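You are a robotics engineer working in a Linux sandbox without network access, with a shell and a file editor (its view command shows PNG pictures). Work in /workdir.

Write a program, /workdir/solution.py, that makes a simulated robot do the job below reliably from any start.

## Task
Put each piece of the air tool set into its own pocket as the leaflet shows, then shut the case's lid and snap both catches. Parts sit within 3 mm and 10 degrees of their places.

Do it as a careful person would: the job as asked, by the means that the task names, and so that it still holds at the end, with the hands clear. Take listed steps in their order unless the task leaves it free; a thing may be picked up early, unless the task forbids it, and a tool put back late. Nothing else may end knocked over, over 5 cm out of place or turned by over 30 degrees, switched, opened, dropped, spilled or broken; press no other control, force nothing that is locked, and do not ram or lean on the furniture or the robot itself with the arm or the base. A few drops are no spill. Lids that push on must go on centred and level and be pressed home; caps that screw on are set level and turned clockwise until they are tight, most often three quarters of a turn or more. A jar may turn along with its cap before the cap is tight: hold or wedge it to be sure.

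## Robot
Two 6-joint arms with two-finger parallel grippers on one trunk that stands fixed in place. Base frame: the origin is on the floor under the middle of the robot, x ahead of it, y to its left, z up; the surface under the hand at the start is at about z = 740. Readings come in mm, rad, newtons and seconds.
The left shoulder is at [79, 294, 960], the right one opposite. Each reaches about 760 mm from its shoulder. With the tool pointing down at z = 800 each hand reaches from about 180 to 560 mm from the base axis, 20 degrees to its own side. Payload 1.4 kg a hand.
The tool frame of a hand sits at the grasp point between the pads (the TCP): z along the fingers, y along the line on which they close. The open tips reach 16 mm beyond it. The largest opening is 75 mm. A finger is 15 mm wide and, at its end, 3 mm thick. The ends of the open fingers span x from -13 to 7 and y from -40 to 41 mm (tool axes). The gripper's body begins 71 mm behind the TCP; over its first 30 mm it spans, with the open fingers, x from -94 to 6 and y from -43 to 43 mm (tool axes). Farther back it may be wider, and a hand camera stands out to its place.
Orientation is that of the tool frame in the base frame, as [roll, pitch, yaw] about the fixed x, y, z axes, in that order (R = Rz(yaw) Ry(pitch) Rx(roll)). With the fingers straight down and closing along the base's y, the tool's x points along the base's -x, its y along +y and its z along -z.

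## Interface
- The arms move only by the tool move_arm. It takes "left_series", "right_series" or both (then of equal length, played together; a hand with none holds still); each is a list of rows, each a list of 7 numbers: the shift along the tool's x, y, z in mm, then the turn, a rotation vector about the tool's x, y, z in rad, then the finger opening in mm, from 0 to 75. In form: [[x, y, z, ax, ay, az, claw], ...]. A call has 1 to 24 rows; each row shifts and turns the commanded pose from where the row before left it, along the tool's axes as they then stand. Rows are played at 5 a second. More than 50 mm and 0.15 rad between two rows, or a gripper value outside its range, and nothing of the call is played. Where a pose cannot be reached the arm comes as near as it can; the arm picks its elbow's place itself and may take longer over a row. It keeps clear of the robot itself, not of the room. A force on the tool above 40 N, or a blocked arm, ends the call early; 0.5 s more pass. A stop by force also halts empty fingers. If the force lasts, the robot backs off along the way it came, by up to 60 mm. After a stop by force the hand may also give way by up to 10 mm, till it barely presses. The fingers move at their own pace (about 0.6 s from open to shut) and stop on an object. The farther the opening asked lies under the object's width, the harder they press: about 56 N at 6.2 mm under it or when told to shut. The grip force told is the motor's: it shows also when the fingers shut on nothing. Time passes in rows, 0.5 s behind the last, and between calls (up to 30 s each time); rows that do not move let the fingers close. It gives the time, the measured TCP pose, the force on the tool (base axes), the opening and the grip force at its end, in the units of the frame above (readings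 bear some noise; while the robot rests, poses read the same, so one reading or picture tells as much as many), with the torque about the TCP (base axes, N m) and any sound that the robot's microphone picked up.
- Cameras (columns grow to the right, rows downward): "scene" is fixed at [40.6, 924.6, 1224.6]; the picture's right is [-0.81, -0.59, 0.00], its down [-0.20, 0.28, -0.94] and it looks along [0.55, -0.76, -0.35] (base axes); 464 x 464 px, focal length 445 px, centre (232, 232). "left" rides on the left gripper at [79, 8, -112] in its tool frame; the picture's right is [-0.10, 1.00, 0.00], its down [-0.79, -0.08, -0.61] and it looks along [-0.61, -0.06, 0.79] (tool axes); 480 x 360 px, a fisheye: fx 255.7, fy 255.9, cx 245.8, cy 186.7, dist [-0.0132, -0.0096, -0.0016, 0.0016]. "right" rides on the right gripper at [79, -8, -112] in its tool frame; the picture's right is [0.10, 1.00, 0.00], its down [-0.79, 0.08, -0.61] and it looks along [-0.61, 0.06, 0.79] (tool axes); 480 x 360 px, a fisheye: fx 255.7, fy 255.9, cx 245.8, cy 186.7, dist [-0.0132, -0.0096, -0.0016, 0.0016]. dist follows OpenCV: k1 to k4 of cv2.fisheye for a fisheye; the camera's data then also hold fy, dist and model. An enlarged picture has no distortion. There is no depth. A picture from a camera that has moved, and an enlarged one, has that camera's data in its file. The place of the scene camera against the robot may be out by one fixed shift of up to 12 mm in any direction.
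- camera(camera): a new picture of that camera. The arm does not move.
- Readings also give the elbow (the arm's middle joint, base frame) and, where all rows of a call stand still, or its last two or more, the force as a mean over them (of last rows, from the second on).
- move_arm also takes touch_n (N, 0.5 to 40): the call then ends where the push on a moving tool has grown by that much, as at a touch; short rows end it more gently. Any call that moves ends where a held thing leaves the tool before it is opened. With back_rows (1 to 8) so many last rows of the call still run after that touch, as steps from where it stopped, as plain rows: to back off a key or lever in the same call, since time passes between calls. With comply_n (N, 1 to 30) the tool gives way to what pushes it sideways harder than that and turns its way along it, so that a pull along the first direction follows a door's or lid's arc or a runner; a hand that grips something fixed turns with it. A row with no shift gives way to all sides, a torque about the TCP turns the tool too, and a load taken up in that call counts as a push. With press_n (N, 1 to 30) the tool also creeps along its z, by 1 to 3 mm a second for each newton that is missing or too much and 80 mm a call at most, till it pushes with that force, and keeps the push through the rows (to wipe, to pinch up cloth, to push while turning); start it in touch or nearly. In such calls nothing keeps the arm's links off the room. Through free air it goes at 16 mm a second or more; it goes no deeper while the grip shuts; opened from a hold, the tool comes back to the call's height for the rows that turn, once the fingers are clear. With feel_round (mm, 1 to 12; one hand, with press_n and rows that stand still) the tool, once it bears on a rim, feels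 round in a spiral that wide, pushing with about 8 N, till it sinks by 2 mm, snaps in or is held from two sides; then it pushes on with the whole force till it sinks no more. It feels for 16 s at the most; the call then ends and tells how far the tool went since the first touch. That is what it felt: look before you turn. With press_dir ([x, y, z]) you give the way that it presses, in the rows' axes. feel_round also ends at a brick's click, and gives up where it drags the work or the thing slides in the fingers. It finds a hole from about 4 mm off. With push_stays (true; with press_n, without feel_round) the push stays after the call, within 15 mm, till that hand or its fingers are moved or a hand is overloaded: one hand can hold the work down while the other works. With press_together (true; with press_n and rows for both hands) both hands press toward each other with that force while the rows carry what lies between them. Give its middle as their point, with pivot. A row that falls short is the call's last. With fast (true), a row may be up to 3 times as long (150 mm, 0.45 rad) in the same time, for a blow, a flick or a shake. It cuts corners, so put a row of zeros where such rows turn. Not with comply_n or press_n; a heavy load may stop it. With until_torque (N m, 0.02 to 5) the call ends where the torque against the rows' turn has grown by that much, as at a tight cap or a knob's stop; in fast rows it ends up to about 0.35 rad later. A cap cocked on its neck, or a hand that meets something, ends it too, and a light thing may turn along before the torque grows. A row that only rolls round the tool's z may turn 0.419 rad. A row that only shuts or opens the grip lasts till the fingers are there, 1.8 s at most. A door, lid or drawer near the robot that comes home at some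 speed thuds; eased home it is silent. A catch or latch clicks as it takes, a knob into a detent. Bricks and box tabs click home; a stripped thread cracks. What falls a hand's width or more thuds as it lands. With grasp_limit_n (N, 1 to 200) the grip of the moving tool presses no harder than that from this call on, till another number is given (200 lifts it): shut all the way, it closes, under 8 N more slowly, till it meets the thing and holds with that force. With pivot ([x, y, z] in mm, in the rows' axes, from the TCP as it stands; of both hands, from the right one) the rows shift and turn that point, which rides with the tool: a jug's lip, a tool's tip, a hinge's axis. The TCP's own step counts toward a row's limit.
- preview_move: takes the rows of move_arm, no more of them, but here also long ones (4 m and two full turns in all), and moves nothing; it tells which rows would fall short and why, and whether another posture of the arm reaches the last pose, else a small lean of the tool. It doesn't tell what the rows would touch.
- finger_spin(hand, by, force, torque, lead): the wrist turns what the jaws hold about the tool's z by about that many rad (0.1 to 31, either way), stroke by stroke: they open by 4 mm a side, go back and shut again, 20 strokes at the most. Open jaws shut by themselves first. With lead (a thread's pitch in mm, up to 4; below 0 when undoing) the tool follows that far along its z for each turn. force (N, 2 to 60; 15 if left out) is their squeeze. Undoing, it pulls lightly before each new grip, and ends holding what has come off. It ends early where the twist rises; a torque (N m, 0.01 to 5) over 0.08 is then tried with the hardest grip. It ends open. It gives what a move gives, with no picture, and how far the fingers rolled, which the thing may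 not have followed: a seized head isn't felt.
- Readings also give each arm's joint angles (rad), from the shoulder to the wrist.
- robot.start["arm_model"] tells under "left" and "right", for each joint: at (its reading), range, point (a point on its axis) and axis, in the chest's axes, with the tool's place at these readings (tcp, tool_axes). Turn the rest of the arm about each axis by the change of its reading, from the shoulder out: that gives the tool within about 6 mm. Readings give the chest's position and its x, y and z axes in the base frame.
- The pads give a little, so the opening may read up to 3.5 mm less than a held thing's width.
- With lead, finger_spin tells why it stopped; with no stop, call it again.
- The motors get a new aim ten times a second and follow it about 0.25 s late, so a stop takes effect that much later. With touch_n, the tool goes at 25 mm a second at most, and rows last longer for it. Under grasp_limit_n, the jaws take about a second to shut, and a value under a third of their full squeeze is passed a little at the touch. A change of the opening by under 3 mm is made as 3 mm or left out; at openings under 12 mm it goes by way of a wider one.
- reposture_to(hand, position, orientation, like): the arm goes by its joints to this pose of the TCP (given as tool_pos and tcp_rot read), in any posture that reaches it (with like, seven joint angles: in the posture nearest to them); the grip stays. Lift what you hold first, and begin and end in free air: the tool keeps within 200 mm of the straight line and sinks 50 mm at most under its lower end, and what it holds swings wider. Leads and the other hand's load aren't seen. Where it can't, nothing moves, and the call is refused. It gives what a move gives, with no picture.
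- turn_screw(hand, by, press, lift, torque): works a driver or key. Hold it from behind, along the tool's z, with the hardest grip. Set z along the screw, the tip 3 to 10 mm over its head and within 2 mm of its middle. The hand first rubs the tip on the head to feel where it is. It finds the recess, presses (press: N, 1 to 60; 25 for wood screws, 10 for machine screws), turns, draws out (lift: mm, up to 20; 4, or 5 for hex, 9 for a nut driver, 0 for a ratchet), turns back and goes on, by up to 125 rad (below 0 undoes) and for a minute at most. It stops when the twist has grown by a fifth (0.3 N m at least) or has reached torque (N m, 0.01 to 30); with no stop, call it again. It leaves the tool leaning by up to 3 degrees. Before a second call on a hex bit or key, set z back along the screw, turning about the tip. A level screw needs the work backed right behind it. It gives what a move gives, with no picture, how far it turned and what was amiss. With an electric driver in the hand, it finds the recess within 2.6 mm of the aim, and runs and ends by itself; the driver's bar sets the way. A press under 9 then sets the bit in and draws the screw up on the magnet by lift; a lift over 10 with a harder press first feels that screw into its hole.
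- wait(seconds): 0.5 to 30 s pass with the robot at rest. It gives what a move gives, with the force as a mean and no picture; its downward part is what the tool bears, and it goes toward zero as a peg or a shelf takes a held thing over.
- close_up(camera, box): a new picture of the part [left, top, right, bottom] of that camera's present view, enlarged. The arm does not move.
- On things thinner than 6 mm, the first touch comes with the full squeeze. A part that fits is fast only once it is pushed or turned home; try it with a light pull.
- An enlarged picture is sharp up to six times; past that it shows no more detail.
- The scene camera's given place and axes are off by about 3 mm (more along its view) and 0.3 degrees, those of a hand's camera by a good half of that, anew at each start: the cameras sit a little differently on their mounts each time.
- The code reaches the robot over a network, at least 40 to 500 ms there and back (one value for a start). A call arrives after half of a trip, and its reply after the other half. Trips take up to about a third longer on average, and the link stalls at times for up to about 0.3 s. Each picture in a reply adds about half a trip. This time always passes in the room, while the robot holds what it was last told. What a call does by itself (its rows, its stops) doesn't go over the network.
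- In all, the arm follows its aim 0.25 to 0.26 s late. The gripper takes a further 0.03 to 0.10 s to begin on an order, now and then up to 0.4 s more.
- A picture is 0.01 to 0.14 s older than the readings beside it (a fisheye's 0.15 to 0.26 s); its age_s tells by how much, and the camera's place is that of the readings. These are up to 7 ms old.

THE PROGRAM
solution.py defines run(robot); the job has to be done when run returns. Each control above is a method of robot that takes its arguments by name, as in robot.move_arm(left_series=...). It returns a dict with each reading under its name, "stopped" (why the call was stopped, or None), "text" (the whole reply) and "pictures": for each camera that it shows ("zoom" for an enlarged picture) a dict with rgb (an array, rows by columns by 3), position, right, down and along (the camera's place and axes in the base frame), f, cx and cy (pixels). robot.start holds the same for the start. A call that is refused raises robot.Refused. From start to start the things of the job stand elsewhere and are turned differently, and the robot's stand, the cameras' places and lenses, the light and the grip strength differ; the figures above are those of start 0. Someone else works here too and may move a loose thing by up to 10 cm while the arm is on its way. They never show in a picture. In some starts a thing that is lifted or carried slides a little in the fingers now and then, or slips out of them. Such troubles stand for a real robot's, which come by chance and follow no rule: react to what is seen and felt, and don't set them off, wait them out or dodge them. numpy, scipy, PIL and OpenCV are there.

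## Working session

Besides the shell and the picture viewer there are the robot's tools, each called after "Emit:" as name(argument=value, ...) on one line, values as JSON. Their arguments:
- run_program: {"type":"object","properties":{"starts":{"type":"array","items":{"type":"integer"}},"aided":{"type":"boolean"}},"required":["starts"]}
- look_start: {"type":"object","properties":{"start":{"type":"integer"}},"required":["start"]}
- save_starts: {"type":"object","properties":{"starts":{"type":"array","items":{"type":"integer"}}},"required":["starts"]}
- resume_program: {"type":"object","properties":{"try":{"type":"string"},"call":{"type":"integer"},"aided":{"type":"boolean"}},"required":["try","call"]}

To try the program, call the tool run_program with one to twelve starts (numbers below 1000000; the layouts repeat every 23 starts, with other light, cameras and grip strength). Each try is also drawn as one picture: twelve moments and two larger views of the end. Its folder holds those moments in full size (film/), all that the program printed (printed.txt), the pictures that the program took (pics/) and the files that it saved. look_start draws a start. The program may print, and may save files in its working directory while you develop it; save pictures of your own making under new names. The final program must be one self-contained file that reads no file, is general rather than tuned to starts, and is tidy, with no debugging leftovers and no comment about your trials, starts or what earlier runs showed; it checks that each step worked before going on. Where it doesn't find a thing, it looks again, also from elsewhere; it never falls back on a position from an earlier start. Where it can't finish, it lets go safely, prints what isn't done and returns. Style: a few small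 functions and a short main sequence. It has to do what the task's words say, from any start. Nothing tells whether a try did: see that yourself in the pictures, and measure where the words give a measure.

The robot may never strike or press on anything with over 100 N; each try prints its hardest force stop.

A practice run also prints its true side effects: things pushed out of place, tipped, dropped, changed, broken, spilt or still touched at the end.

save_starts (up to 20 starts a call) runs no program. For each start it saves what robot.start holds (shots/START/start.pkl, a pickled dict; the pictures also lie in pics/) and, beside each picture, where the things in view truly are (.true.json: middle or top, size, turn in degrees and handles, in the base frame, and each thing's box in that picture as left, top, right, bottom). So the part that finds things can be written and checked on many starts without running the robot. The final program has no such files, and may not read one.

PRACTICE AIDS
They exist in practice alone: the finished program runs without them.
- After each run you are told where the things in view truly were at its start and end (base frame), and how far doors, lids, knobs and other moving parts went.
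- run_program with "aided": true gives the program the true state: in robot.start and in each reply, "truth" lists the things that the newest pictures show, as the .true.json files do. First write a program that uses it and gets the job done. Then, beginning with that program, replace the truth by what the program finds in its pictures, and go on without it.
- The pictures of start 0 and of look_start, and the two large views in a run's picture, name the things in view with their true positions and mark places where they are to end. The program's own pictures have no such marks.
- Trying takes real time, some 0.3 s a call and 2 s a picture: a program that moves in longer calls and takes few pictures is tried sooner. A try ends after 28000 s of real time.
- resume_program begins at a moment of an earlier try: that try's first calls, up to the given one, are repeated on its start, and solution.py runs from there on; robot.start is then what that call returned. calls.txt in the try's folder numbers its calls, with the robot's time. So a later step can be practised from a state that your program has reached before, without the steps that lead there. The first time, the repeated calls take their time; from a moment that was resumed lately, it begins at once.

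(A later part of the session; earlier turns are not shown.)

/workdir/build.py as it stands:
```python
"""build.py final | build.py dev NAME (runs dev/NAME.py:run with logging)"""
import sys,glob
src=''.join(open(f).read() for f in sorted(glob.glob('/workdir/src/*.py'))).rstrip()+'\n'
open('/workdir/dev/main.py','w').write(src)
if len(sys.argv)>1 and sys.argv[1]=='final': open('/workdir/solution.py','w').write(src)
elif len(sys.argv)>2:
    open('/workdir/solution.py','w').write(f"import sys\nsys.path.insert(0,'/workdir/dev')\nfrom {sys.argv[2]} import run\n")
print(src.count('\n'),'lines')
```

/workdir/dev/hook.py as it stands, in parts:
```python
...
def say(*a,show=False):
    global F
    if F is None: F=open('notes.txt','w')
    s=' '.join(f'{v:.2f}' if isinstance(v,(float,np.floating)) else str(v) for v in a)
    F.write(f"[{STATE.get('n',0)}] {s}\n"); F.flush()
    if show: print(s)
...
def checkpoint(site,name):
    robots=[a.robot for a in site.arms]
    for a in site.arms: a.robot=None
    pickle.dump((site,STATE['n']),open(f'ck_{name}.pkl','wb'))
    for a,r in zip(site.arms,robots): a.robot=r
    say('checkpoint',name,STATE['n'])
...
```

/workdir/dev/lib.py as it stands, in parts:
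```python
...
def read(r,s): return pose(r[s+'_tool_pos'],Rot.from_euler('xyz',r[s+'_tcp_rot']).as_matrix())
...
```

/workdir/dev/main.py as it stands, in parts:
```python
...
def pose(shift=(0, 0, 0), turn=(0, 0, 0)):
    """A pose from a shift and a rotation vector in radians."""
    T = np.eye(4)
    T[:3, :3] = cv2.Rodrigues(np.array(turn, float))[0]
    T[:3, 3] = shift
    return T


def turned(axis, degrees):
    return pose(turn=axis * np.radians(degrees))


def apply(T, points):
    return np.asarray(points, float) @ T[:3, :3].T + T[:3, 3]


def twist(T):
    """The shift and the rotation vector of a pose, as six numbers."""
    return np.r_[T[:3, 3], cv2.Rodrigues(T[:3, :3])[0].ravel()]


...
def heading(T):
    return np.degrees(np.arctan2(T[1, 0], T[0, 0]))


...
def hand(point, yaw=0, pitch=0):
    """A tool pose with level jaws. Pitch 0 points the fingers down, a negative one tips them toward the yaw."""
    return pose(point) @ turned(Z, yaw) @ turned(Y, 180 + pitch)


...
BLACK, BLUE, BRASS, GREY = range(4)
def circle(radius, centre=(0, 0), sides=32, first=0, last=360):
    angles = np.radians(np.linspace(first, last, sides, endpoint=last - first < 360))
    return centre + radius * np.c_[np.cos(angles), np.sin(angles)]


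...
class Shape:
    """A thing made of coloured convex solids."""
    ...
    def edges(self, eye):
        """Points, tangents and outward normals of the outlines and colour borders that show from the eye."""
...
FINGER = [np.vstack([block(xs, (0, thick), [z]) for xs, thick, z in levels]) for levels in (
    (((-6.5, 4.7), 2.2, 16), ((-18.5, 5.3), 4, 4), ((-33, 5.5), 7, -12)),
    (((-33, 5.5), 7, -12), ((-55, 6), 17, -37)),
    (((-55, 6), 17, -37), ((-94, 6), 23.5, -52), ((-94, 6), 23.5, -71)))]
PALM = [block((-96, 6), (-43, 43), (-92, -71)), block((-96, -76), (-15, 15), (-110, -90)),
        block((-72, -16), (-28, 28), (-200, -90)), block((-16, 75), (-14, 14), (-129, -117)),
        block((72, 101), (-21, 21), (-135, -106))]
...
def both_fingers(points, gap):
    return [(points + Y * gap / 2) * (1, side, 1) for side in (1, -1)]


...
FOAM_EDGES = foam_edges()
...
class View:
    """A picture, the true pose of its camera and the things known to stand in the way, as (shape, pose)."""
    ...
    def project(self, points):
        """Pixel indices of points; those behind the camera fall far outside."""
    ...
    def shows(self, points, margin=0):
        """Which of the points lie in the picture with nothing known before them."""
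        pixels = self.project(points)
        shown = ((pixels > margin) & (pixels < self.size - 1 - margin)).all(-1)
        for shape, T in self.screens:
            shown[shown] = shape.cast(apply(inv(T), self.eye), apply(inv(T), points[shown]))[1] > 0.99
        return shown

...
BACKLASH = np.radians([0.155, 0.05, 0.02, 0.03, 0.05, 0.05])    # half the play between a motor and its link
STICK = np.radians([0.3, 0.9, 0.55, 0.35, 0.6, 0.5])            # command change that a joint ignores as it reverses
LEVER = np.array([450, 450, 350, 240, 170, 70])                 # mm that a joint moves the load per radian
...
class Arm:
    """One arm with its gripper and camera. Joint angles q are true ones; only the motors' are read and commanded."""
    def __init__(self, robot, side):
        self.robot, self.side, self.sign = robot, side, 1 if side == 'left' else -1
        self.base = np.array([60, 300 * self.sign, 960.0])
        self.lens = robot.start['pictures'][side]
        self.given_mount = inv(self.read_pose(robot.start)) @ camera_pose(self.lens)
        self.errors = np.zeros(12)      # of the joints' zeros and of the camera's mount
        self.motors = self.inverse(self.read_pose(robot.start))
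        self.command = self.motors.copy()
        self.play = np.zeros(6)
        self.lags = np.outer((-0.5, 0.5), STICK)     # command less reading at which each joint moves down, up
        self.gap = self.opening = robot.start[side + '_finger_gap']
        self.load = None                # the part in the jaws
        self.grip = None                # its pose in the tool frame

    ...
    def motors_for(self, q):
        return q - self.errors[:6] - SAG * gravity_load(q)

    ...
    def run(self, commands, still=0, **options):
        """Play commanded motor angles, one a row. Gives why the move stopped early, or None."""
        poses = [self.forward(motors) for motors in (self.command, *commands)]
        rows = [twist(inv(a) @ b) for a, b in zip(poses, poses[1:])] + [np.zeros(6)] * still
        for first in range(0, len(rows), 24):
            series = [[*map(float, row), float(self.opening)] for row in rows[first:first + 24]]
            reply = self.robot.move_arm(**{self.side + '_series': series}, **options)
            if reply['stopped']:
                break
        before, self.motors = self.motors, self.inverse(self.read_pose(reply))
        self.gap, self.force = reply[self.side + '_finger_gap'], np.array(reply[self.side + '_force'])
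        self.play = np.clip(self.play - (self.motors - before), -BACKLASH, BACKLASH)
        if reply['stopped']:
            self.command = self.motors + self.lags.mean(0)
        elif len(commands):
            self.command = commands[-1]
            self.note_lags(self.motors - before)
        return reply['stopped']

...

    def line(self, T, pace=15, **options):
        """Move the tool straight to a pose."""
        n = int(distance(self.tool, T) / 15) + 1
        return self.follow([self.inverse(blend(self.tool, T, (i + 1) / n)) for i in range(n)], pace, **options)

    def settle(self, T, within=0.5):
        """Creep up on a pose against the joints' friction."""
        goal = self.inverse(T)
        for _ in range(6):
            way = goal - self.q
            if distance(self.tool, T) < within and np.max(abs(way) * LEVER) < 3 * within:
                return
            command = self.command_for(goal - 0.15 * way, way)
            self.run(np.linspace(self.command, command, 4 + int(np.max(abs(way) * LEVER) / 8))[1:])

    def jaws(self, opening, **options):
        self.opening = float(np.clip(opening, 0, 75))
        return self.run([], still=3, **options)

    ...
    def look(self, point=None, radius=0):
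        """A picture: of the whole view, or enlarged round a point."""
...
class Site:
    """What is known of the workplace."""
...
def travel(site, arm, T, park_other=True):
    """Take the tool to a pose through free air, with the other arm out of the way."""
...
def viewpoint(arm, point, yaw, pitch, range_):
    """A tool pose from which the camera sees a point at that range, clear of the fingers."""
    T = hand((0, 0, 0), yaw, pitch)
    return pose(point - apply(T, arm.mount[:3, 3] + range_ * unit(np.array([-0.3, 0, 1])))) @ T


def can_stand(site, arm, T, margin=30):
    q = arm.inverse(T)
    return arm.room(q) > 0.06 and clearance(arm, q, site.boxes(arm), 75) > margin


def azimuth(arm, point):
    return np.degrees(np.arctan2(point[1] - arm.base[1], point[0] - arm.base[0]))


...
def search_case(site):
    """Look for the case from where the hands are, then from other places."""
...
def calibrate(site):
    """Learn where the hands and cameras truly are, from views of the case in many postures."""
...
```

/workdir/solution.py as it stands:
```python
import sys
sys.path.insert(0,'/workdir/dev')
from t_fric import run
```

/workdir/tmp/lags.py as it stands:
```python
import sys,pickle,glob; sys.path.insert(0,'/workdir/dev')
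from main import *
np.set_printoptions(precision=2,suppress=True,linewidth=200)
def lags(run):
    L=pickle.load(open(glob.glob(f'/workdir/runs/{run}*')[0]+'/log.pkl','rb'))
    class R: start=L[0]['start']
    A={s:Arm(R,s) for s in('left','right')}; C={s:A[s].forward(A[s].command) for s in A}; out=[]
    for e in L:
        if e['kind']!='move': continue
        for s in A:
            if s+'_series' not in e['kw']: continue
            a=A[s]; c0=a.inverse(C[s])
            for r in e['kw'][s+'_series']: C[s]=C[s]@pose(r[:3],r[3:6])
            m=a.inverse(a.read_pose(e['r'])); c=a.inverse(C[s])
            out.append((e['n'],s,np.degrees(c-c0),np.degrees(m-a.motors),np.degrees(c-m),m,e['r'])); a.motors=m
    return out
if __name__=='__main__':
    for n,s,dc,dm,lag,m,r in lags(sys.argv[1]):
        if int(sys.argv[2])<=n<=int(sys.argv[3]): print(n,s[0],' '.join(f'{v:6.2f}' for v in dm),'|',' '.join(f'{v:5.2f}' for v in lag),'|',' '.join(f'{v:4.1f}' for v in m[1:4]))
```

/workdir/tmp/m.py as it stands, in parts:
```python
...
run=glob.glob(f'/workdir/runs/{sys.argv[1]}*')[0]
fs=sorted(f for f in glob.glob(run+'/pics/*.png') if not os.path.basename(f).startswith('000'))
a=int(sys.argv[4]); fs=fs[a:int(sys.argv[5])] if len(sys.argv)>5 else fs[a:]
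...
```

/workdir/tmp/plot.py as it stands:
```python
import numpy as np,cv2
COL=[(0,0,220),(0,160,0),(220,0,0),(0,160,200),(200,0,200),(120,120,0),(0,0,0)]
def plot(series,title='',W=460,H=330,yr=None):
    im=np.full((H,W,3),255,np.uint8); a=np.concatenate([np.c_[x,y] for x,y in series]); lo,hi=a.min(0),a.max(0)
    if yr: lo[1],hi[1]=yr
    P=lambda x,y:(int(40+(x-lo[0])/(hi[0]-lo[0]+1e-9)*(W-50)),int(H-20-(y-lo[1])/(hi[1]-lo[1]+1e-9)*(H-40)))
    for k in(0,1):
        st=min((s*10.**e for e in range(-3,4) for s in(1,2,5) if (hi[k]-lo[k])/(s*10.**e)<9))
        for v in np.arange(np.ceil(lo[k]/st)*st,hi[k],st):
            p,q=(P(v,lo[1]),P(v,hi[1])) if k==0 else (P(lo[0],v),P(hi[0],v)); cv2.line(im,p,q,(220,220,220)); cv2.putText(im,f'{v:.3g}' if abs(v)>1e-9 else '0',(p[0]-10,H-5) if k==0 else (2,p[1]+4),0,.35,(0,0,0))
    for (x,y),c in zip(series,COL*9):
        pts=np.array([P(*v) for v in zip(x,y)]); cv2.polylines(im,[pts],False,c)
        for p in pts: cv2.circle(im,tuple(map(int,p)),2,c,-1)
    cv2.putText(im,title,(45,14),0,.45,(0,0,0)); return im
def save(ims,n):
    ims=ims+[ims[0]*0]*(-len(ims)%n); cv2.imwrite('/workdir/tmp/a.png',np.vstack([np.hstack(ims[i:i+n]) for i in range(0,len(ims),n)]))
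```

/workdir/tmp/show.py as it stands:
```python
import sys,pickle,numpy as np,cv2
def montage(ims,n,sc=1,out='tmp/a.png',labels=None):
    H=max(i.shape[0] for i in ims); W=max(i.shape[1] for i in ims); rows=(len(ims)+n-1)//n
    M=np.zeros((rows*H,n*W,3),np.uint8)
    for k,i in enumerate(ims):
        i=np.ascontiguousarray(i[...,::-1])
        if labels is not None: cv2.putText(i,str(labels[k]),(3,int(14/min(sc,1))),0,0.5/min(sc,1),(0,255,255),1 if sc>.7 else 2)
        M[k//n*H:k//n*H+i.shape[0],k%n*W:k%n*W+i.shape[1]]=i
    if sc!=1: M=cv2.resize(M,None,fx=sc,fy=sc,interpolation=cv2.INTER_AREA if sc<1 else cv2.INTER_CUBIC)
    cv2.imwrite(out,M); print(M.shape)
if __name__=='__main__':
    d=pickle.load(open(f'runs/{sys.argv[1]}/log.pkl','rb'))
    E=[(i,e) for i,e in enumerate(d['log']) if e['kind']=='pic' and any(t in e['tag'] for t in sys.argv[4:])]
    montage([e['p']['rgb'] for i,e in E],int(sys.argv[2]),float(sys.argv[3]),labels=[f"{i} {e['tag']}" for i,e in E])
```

```bash
cd /workdir && python3 -c "
import sys,pickle; sys.path.insert(0,'tmp')
from plot import *
o=pickle.load(open('tmp/fr.pkl','rb'))
save([plot([(np.arange(len(R)),R[:,j])]+[(np.arange(len(R)),R[:,6+k]) for k in [j]+[k for k in range(4) if k!=j]],f'joint {j}: cmd red, read green',600,340) for j,R in o.items()],2)"
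```

```text
(no output)
```

View /workdir/tmp/a.png

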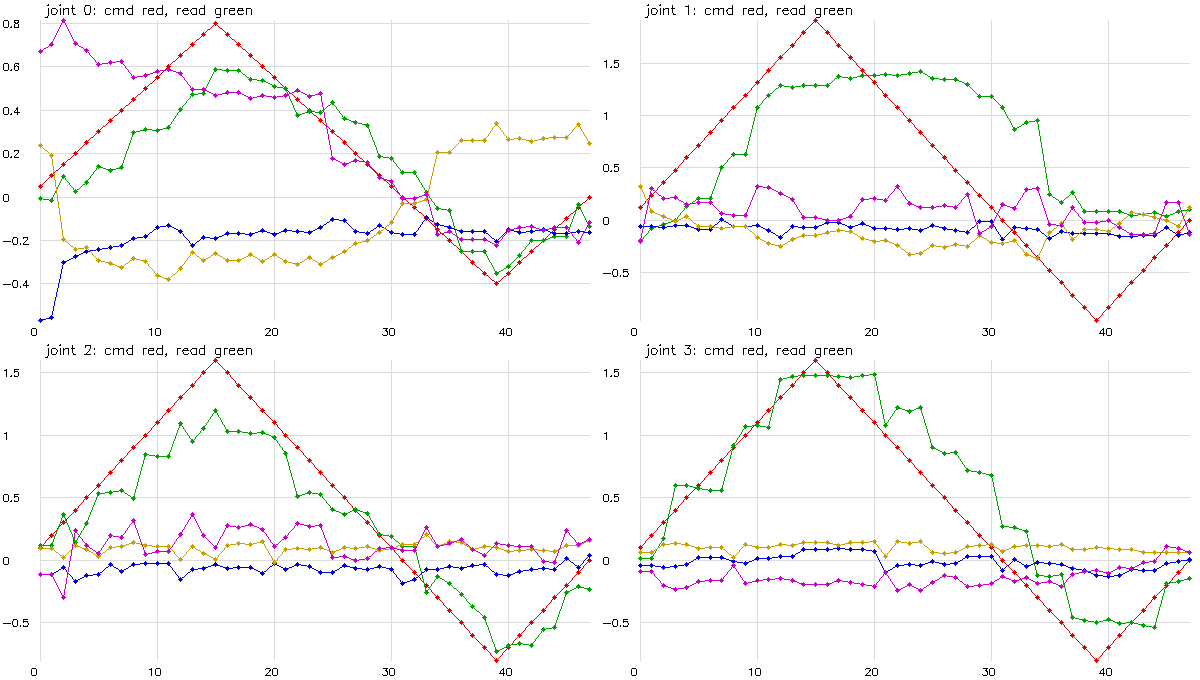

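```bash
cd /workdir && python3 -c "
import sys,pickle; sys.path.insert(0,'tmp')
from plot import *
from lags import *
L=lags('012')[2:]
J=np.degrees([np.array(r['right_joint angles'])[[0,1,3,4,5,6]] for *_,r in L]); M=np.degrees([l[5] for l in L]); C=M+[l[4] for l in L]
print('pose-ik minus joints std',(M-J).std(0), (M-J).mean(0))
ims=[]
for j in range(4):
    s=slice(48*j,48*j+48); x=np.arange(48); c0=C[s][-1]
    ims.append(plot([(x,C[s,j]-c0[j])]+[(x,J[s,k]-c0[k]) for k in [j]+[k for k in range(4) if k!=j]],f'joint {j} raw',600,340))
save(ims,2)
print([round(b['time']-a['time'],1) for a,b in zip([l[6] for l in L[:20]],[l[6] for l in L[1:21]])])
"
```

```text
pose-ik minus joints std [0.04 0.05 0.07 0.06 0.05 0.05] [-0.01 -0.02  0.01 -0.   -0.01 -0.  ]
[0.8, 0.8, 0.8, 0.8, 0.8, 0.8, 0.7, 0.8, 0.8, 0.8, 0.8, 0.8, 0.8, 0.8, 0.8, 0.8, 0.8, 0.8, 0.8, 0.8]
```

View /workdir/tmp/a.png

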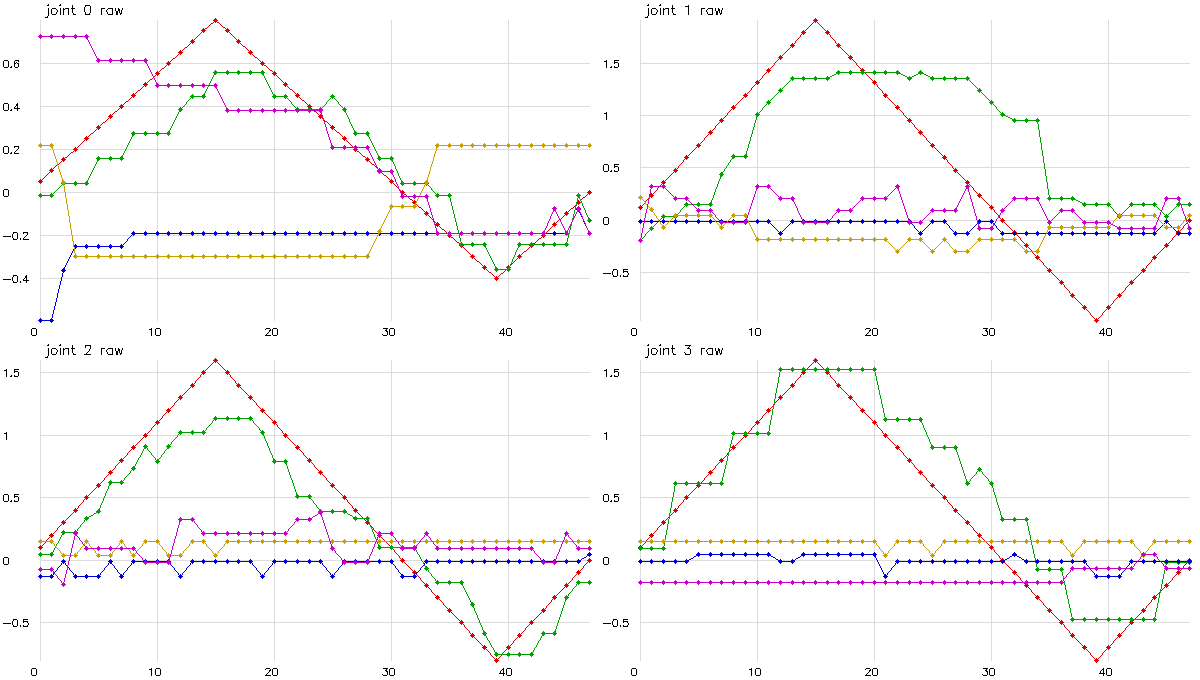

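```bash
cd /workdir && python3 - <<'E'
s=open('src/d_arm.py').read()
s=s.replace("STICK = np.radians([0.3, 0.9, 0.55, 0.35, 0.6, 0.5])            # command change that a joint ignores as it reverses",
"DRAG = np.radians([0.36, 0.6, 0.45, 0.32, 0.26, 0.3])           # how far a moving link trails its command")
s=s.replace("        self.lags = np.outer((-0.5, 0.5), STICK)     # command less reading at which each joint moves down, up\n","")
a=s.index("        if reply['stopped']:\n            self.command"); b=s.index("    def line(")
s=s[:a]+'''        self.command = self.motors.copy() if reply['stopped'] else [self.command, *commands][-1]
        return reply['stopped']

    def follow(self, path, pace=35, **options):
        """Go through joint angles with a gentle start and end, in rows of at most pace mm that lead the friction."""
        path = [self.q, *path]
        fine = np.vstack([np.linspace(a, b, 8, endpoint=False) for a, b in zip(path, path[1:])] + path[-1:])
        steps = np.array([twist(inv(a) @ b) for a, b in itertools.pairwise(map(self.forward, fine))])
        run = np.r_[0, np.cumsum(np.maximum(norm(steps[:, :3], axis=1), norm(steps[:, 3:], axis=1) * 320) / pace)]
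        rows = np.arange(int(run[-1]) + 3)
        marks = np.cumsum(np.minimum(np.minimum(rows, rows[::-1]) + 1, 3))
        commands, last, lead = [], path[0], self.command - self.motors_for(path[0])
        for q in np.array([np.interp(marks * run[-1] / marks[-1], run, joint) for joint in fine.T]).T:
            last, lead = q, np.clip(lead + 3 * (q - last), -DRAG, DRAG)
            commands.append(self.motors_for(q) + lead)
        return self.run(commands, **options)

'''+s[b:]
a=s.index("    def settle("); b=s.index("    def jaws(")
s=s[:a]+s[b:]
open('src/d_arm.py','w').write(s)
E
cat > dev/t_data.py <<'E'
from hook import *
from main import *
@wrap
def run(robot):
    site=Site([Arm(robot,s) for s in('left','right')])
    truth={}
    def note():
        for t in STATE.get('truth') or []: truth[(t['name'],tuple(np.round(np.array(t['centre'])/8)))]=t
    site.case=search_case(site)
    S=calibrate(site); checkpoint(site,'cal')
    for arm in site.arms:
        for x,pitch,rng in((290,0,390),(500,-15,400),(710,-30,430)):
            travel(site,arm,viewpoint(arm,np.array([x,330*arm.sign,740]),0,pitch,rng))
            for y in(110,330,550):
                STATE['tag']='survey'; arm.look(np.array([x,y*arm.sign,750]),155); note()
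        T={}
        for t in list(truth.values()):
            if 'case' in t['name'] or t['centre'][1]*arm.sign<0: continue
            p=np.array(t['centre']); n=0
            for turn,pitch in((0,0),(40,-15),(-40,-30),(0,-45)):
                H=hand(p,azimuth(arm,p)+turn,pitch)@pose((0,0,-45)); H[2,3]+=15
                if n<(2 if 'gun' in t['name'] else 1) and can_stand(site,arm,H,25):
                    try: travel(site,arm,H)
                    except Trouble as e: say(e); continue
                    STATE['tag']=t['name']; arm.look(p,max(t['size'])/2+15); note(); n+=1
    checkpoint(site,'end'); pickle.dump(truth,open('truth.pkl','wb'))
    say(site.case[:3,3],heading(site.case),len(S),show=True)
    for a in site.arms: say(np.degrees(a.errors[:6]),a.errors[6:9],np.degrees(a.errors[9:]),show=True)
E
python3 build.py dev t_data
```

```text
672 lines
```

Emit:
run_program(starts=[2,12,16,19], aided=true)

```text
start 2: the program ran to its end; ended at 1 s after 2 calls; force stops 0; side effects: none; picture: runs/013_start2/film.png
truly, at the start (base frame, mm): blow gun middle [603.0, 461.0, 751.0], turned 141.0 degrees; dial gauge middle [568.0, -377.0, 752.0], turned 159.0 degrees; thread tape roll middle [324.0, -355.0, 749.0], turned -89.0 degrees; tire chuck middle [466.0, 396.0, 749.0], turned -103.0 degrees; quick coupler middle [380.0, -245.0, 762.0], turned 111.0 degrees; hex reducer middle [484.0, -181.0, 755.0], turned 173.0 degrees; quick coupler middle [299.0, -193.0, 762.0], turned 98.0 degrees; hex reducer middle [633.0, -204.0, 755.0], turned 2.0 degrees; steel nipple middle [711.0, 31.0, 760.0], turned 146.0 degrees; steel nipple middle [394.0, -154.0, 760.0], turned -4.0 degrees; steel nipple middle [327.0, -139.0, 760.0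], turned 19.0 degrees; tee connector middle [297.0, 154.0, 748.0], turned -61.0 degrees; elbow connector middle [485.0, 242.0, 748.0], turned 23.0 degrees; straight connector middle [374.0, 312.0, 748.0], turned -39.0 degrees; left case catch middle [346.0, 135.0, 757.0], turned to 60.0 degrees (shut 0.0, open 60.0); air tool case middle [452.0, 50.0, 752.0], turned -90.0 degrees
truly, at the end (base frame, mm): blow gun middle [603.0, 461.0, 751.0], turned 141.0 degrees; dial gauge middle [568.0, -377.0, 752.0], turned 159.0 degrees; thread tape roll middle [324.0, -355.0, 749.0], turned -89.0 degrees; tire chuck middle [466.0, 396.0, 749.0], turned -103.0 degrees; quick coupler middle [380.0, -245.0, 762.0], turned 111.0 degrees; hex reducer middle [484.0, -181.0, 755.0], turned 173.0 degrees; quick coupler middle [299.0, -193.0, 762.0], turned 98.0 degrees; hex reducer middle [633.0, -204.0, 755.0], turned 2.0 degrees; steel nipple middle [711.0, 31.0, 760.0], turned 146.0 degrees; steel nipple middle [394.0, -154.0, 760.0], turned -4.0 degrees; steel nipple middle [327.0, -139.0, 760.0], turned 19.0 degrees; tee connector middle [297.0, 154.0, 748.0], turned -61.0 degrees; elbow connector middle [485.0, 242.0, 748.0], turned 23.0 degrees; straight connector middle [374.0, 312.0, 748.0], turned -39.0 degrees; left case catch middle [346.0, 135.0, 757.0], turned to 60.0 degrees (shut 0.0, open 60.0); air tool case middle [452.0, 50.0, 752.0], turned -90.0 degrees
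truly, parts that move: left case catch turns from 0 (shut) to 60 (open) degrees: 60 at the start, 60 to 60 on the way, 60 at the end
 663, in calibrate
    travel(site, arm, T)
    ~~~~~~^^^^^^^^^^^^^^
  File "/workdir/dev/main.py", line 588, in travel
    travel(site, other, park_pose(other), park_other=False)
    ~~~~~~^^^^^^^^^^^^^^^^^^^^^^^^^^^^^^^^^^^^^^^^^^^^^^^^^
  File "/workdir/dev/main.py", line 592, in travel
    stopped = arm.follow(path, still=1)
  File "/workdir/dev/main.py", line 459, in follow
    return self.run(commands, **options)
           ~~~~~~~~^^^^^^^^^^^^^^^^^^^^^
  File "/workdir/dev/main.py", line 438, in run
    reply = self.robot.move_arm(**{self.side + '_series': series}, **options)
  File "/workdir/dev/hook.py", line 17, in g
    r=f(**kw); STATE['n']+=1
           ~~~~~~~~~~~~^^
Refused: 75.1 is not a number from 0 to 75

real 1.67 cpu 1.61 calls 1 pics 1

start 12: the program ran to its end; ended at 144 s after 83 calls; force stops 0; side effects: none; picture: runs/013_start12/film.png
truly, at the start (base frame, mm): blow gun middle [511.0, 217.0, 751.0], turned -151.0 degrees; dial gauge middle [742.0, -122.0, 752.0], turned 82.0 degrees; thread tape roll middle [342.0, -504.0, 749.0], turned 157.0 degrees; tire chuck middle [385.0, 225.0, 749.0], turned -103.0 degrees; quick coupler middle [422.0, -435.0, 762.0], turned -84.0 degrees; hex reducer middle [497.0, -315.0, 755.0], turned -156.0 degrees; quick coupler middle [507.0, -263.0, 762.0], turned -171.0 degrees; hex reducer middle [384.0, -294.0, 755.0], turned 48.0 degrees; steel nipple middle [307.0, -352.0, 760.0], turned -119.0 degrees; steel nipple middle [651.0, -386.0, 760.0], turned 53.0 degrees; steel nipple middle [625.0, -280.0, 760.0], turned 140.0 degrees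; tee connector middle [480.0, 339.0, 748.0], turned 11.0 degrees; elbow connector middle [626.0, 128.0, 748.0], turned 31.0 degrees; straight connector middle [681.0, 43.0, 748.0], turned -22.0 degrees; left case catch middle [346.0, 35.0, 757.0], turned to 60.0 degrees (shut 0.0, open 60.0); air tool case middle [451.0, -50.0, 752.0], turned -90.0 degrees
truly, at the end (base frame, mm): blow gun middle [511.0, 217.0, 751.0], turned -151.0 degrees; dial gauge middle [742.0, -122.0, 752.0], turned 82.0 degrees; thread tape roll middle [342.0, -504.0, 749.0], turned 157.0 degrees; tire chuck middle [385.0, 225.0, 749.0], turned -103.0 degrees; quick coupler middle [422.0, -435.0, 762.0], turned -84.0 degrees; hex reducer middle [497.0, -315.0, 755.0], turned -156.0 degrees; quick coupler middle [507.0, -263.0, 762.0], turned -171.0 degrees; hex reducer middle [384.0, -294.0, 755.0], turned 48.0 degrees; steel nipple middle [307.0, -352.0, 760.0], turned -119.0 degrees; steel nipple middle [651.0, -386.0, 760.0], turned 53.0 degrees; steel nipple middle [625.0, -280.0, 760.0], turned 140.0 degrees; tee connector middle [480.0, 339.0, 748.0], turned 11.0 degrees; elbow connector middle [626.0, 128.0, 748.0], turned 31.0 degrees; straight connector middle [681.0, 43.0, 748.0], turned -22.0 degrees; clear case lid middle [600.0, -50.0, 843.0], turned to 108.0 degrees (shut 0.0, open 108.0); taped carton middle [880.0, -600.0, 780.0], turned -86.0 degrees
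truly, parts that move: left case catch turns from 0 (shut) to 60 (open) degrees: 60 at the start, 60 to 60 on the way, 60 at the end; right case catch turns from 0 (shut) to 60 (open) degrees: 60 at the start, 60 to 60 on the way, 60 at the end; clear case lid turns from 0 (shut) to 108 (open) degrees: 108 at the start, 108 to 108 on the way, 108 at the end
[450.2 -53.4 764. ] -0.95 16
[ 1.  -0.7  0.2 -0.5  1.4 -0.7] [-0.   0.2  0.2] [-0.2  0.   0. ]
[-1.7 -0.5 -0.2  1.7 -2.9 -2.7] [-1.1 -0.2  1.2] [-0.  -0.1 -0. ]
real 129.90 cpu 35.08 calls 83 pics 46

start 16: the program ran to its end; ended at 150 s after 85 calls; force stops 0; side effects: none; picture: runs/013_start16/film.png
truly, at the start (base frame, mm): blow gun middle [447.0, 197.0, 751.0], turned -3.0 degrees; dial gauge middle [460.0, -558.0, 752.0], turned 124.0 degrees; thread tape roll middle [312.0, -264.0, 749.0], turned -40.0 degrees; tire chuck middle [310.0, 255.0, 749.0], turned -83.0 degrees; quick coupler middle [368.0, -403.0, 762.0], turned 86.0 degrees; hex reducer middle [405.0, -248.0, 755.0], turned -69.0 degrees; quick coupler middle [255.0, -507.0, 762.0], turned 24.0 degrees; hex reducer middle [471.0, -296.0, 755.0], turned 158.0 degrees; steel nipple middle [260.0, -189.0, 760.0], turned 35.0 degrees; steel nipple middle [243.0, -343.0, 760.0], turned 51.0 degrees; steel nipple middle [460.0, -468.0, 760.0], turned -52.0 degrees; tee connector middle [634.0, 265.0, 748.0], turned 165.0 degrees; elbow connector middle [550.0, -98.0, 748.0], turned -101.0 degrees; straight connector middle [262.0, 162.0, 748.0], turned 177.0 degrees; left case catch middle [296.0, 35.0, 757.0], turned to 60.0 degrees (shut 0.0, open 60.0); right case catch middle [296.0, -135.0, 757.0], turned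 to 60.0 degrees (shut 0.0, open 60.0)
truly, at the end (base frame, mm): blow gun middle [447.0, 197.0, 751.0], turned -3.0 degrees; dial gauge middle [460.0, -558.0, 752.0], turned 124.0 degrees; thread tape roll middle [312.0, -264.0, 749.0], turned -40.0 degrees; tire chuck middle [310.0, 255.0, 749.0], turned -83.0 degrees; quick coupler middle [368.0, -403.0, 762.0], turned 86.0 degrees; hex reducer middle [405.0, -248.0, 755.0], turned -69.0 degrees; quick coupler middle [255.0, -507.0, 762.0], turned 24.0 degrees; hex reducer middle [471.0, -296.0, 755.0], turned 158.0 degrees; steel nipple middle [260.0, -189.0, 760.0], turned 35.0 degrees; steel nipple middle [243.0, -343.0, 760.0], turned 51.0 degrees; steel nipple middle [460.0, -468.0, 760.0], turned -52.0 degrees; tee connector middle [634.0, 265.0, 748.0], turned 165.0 degrees; elbow connector middle [550.0, -98.0, 748.0], turned -101.0 degrees; straight connector middle [262.0, 162.0, 748.0], turned 177.0 degrees; right case catch middle [296.0, -135.0, 757.0], turned to 60.0 degrees (shut 0.0, open 60.0); taped carton middle [830.0, -600.0, 780.0], turned -86.0 degrees
truly, parts that move: left case catch turns from 0 (shut) to 60 (open) degrees: 60 at the start, 60 to 60 on the way, 60 at the end; right case catch turns from 0 (shut) to 60 (open) degrees: 60 at the start, 60 to 60 on the way, 60 at the end; clear case lid turns from 0 (shut) to 108 (open) degrees: 108 at the start, 108 to 108 on the way, 108 at the end
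[406.9 -56.9 764. ] -1.27 15
[ 1.7 -0.6 -0.4 -2.5  2.2  0.2] [-1.5 -0.9  5. ] [-0.1  0.2  0.4]
[-0.7 -0.6  0.   0.1  1.4  0.6] [-0.6  0.7 -3.6] [ 0.  -0.1 -0. ]
real 129.29 cpu 34.01 calls 85 pics 47

start 19: the program ran to its end; ended at 149 s after 85 calls; force stops 0; side effects: none; picture: runs/013_start19/film.png
truly, at the start (base frame, mm): blow gun middle [671.0, 312.0, 751.0], turned -102.0 degrees; dial gauge middle [727.0, -107.0, 752.0], turned -19.0 degrees; thread tape roll middle [599.0, -257.0, 749.0], turned 152.0 degrees; tire chuck middle [465.0, 335.0, 749.0], turned -99.0 degrees; quick coupler middle [428.0, -299.0, 762.0], turned 84.0 degrees; hex reducer middle [421.0, 12.0, 755.0], turned -112.0 degrees; quick coupler middle [492.0, -426.0, 762.0], turned 145.0 degrees; hex reducer middle [482.0, -290.0, 755.0], turned -138.0 degrees; steel nipple middle [419.0, -175.0, 760.0], turned -147.0 degrees; steel nipple middle [676.0, -189.0, 760.0], turned 16.0 degrees; steel nipple middle [580.0, -365.0, 760.0], turned -3.0 degrees; tee connector middle [442.0, 203.0, 748.0], turned -112.0 degrees; elbow connector middle [526.0, 299.0, 748.0], turned -150.0 degrees; straight connector middle [567.0, 374.0, 748.0], turned 86.0 degrees; right case catch middle [446.0, -85.0, 757.0], turned to 60.0 degrees (shut 0.0, open 60.0)
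truly, at the end (base frame, mm): blow gun middle [671.0, 312.0, 751.0], turned -102.0 degrees; dial gauge middle [727.0, -107.0, 752.0], turned -19.0 degrees; thread tape roll middle [599.0, -257.0, 749.0], turned 152.0 degrees; tire chuck middle [465.0, 335.0, 749.0], turned -99.0 degrees; quick coupler middle [428.0, -299.0, 762.0], turned 84.0 degrees; hex reducer middle [421.0, 12.0, 755.0], turned -112.0 degrees; quick coupler middle [492.0, -426.0, 762.0], turned 145.0 degrees; hex reducer middle [482.0, -290.0, 755.0], turned -138.0 degrees; steel nipple middle [419.0, -175.0, 760.0], turned -147.0 degrees; steel nipple middle [676.0, -189.0, 760.0], turned 16.0 degrees; steel nipple middle [580.0, -365.0, 760.0], turned -3.0 degrees; tee connector middle [442.0, 203.0, 748.0], turned -112.0 degrees; elbow connector middle [526.0, 299.0, 748.0], turned -150.0 degrees; straight connector middle [567.0, 374.0, 748.0], turned 86.0 degrees; right case catch middle [446.0, -85.0, 757.0], turned to 60.0 degrees (shut 0.0, open 60.0); air tool case middle [552.0, 0.0, 752.0], turned -90.0 degrees
truly, parts that move: right case catch turns from 0 (shut) to 60 (open) degrees: 60 at the start, 60 to 60 on the way, 60 at the end; left case catch turns from 0 (shut) to 60 (open) degrees: 60 at the start, 60 to 60 on the way, 60 at the end; clear case lid turns from 0 (shut) to 108 (open) degrees: 108 at the start, 108 to 108 on the way, 108 at the end
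[558.8   0.5 764. ] 0.24 16
[-0.1 -0.8 -0.  -1.2  0.3  0.8] [-0.1 -1.3  1.5] [-0.4  0.2  0.1]
[-0.1 -0.5 -0.2 -1.6 -0.2 -1.4] [-1.3  0.5 -0. ] [-0.2 -0.3 -0.1]
real 131.50 cpu 36.17 calls 85 pics 47
```

```bash
cd /workdir && sed -i "s/        self.gap = self.opening = robot.start\[side + '_finger_gap'\]/        self.gap, self.opening = robot.start[side + '_finger_gap'], 75.0/" src/d_arm.py && python3 build.py && cat > dev/data.py <<'E'
import sys,pickle,glob,os; sys.path.insert(0,'/workdir/dev'); sys.path.insert(0,'/workdir/tmp')
from main import *
import main
from show import montage
np.set_printoptions(precision=2,suppress=True,linewidth=200)
def looks(run,tags=None):
    d=glob.glob(f'/workdir/runs/{run}*')[0]; L=pickle.load(open(d+'/log.pkl','rb'))
    fs=sorted(f for f in glob.glob(d+'/pics/*.png') if not os.path.basename(f).startswith('000'))
    out=[]
    for e in L:
        if e['kind']=='look' and (tags is None or any(t in e['tag'] for t in tags)):
            e['file']=fs[e['pic']-1]; out.append(e)
    return out
def view(e):
    p=dict(e['picture'],rgb=cv2.imread(e['file'])[...,::-1].copy())
    solids=PALM[:1]+[f for s in FINGER for f in both_fingers(s,e['gap'])]
    sc=[(Shape(*((BLACK,s) for s in solids)),e['tool'])]
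    if e.get('load'): sc.append(([k for k in main.KINDS if k.name==e['load'][0]][0].shape,e['tool']@e['load'][1]))
    return View(p,e['camera'],sc)
def grid(v,F,xr,yr,res=4,step=10):
    u=np.arange(*xr,1/res); w=np.arange(yr[1],yr[0],-1/res); G=apply(F,np.stack(np.broadcast_arrays(u[None],w[:,None],0),-1))
    o=cv2.remap(v.picture['rgb'],v.project(G).astype(np.float32),None,cv2.INTER_CUBIC); g=o.copy()
    for a in range(int(np.ceil(xr[0]/step))*step,xr[1],step):
        x=int(round((a-xr[0])*res)); cv2.line(g,(x,0),(x,9999),(0,255,0),1); cv2.putText(o,str(a),(x-8,o.shape[0]-3),0,.35,(255,255,0),1)
    for a in range(int(np.ceil(yr[0]/step))*step,yr[1],step):
        y=int(round((yr[1]-a)*res)); cv2.line(g,(0,y),(9999,y),(0,255,0),1); cv2.putText(o,str(a),(1,y+4),0,.35,(255,255,0),1)
    return cv2.addWeighted(o,.75,g,.25,0)
def draw(v,shape,T,im=None,col=(0,255,0),zoom=1):
    im=cv2.resize(v.picture['rgb'],None,fx=zoom,fy=zoom,interpolation=cv2.INTER_CUBIC) if im is None else im
    P=apply(T,shape.edges(apply(inv(T),v.eye))[0] if shape else FOAM_EDGES[0]); P=P[v.shows(P)]
    for p in (v.project(P)+.5)*zoom-.5: cv2.circle(im,tuple(np.round(p*16).astype(int)),14,col,-1,cv2.LINE_AA,4)
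    return im
def truth_of(e,name):
    v=View(dict(e['picture'],rgb=np.zeros((480,480,3),np.uint8)),e['camera'])
    return min((t for t in e['truth'] if t['name']==name),key=lambda t:norm(v.project(np.array(t['centre']))-240))
E
python3 - <<'E'
import sys; sys.path.insert(0,'/workdir/dev')
from data import *
ims=[]
for run in('013_start12','013_start16','013_start19'):
    for e in looks(run,['gun']):
        t=truth_of(e,'blow gun'); F=pose((*t['centre'][:2],762))@turned(Z,t['yaw']+90); v=view(e)
        print(apply(inv(F),v.eye)); ims.append(grid(v,F,(-55,55),(-80,80),4))
montage(ims,3)
E
```

```text
672 lines
[-55.5  -56.36 161.98]
[  -6.93 -116.85  133.99]
[ 20.02  73.02 158.62]
[-48.13 103.34 130.96]
[-165.65  -28.83   58.55]
(1280, 1320, 3)
```

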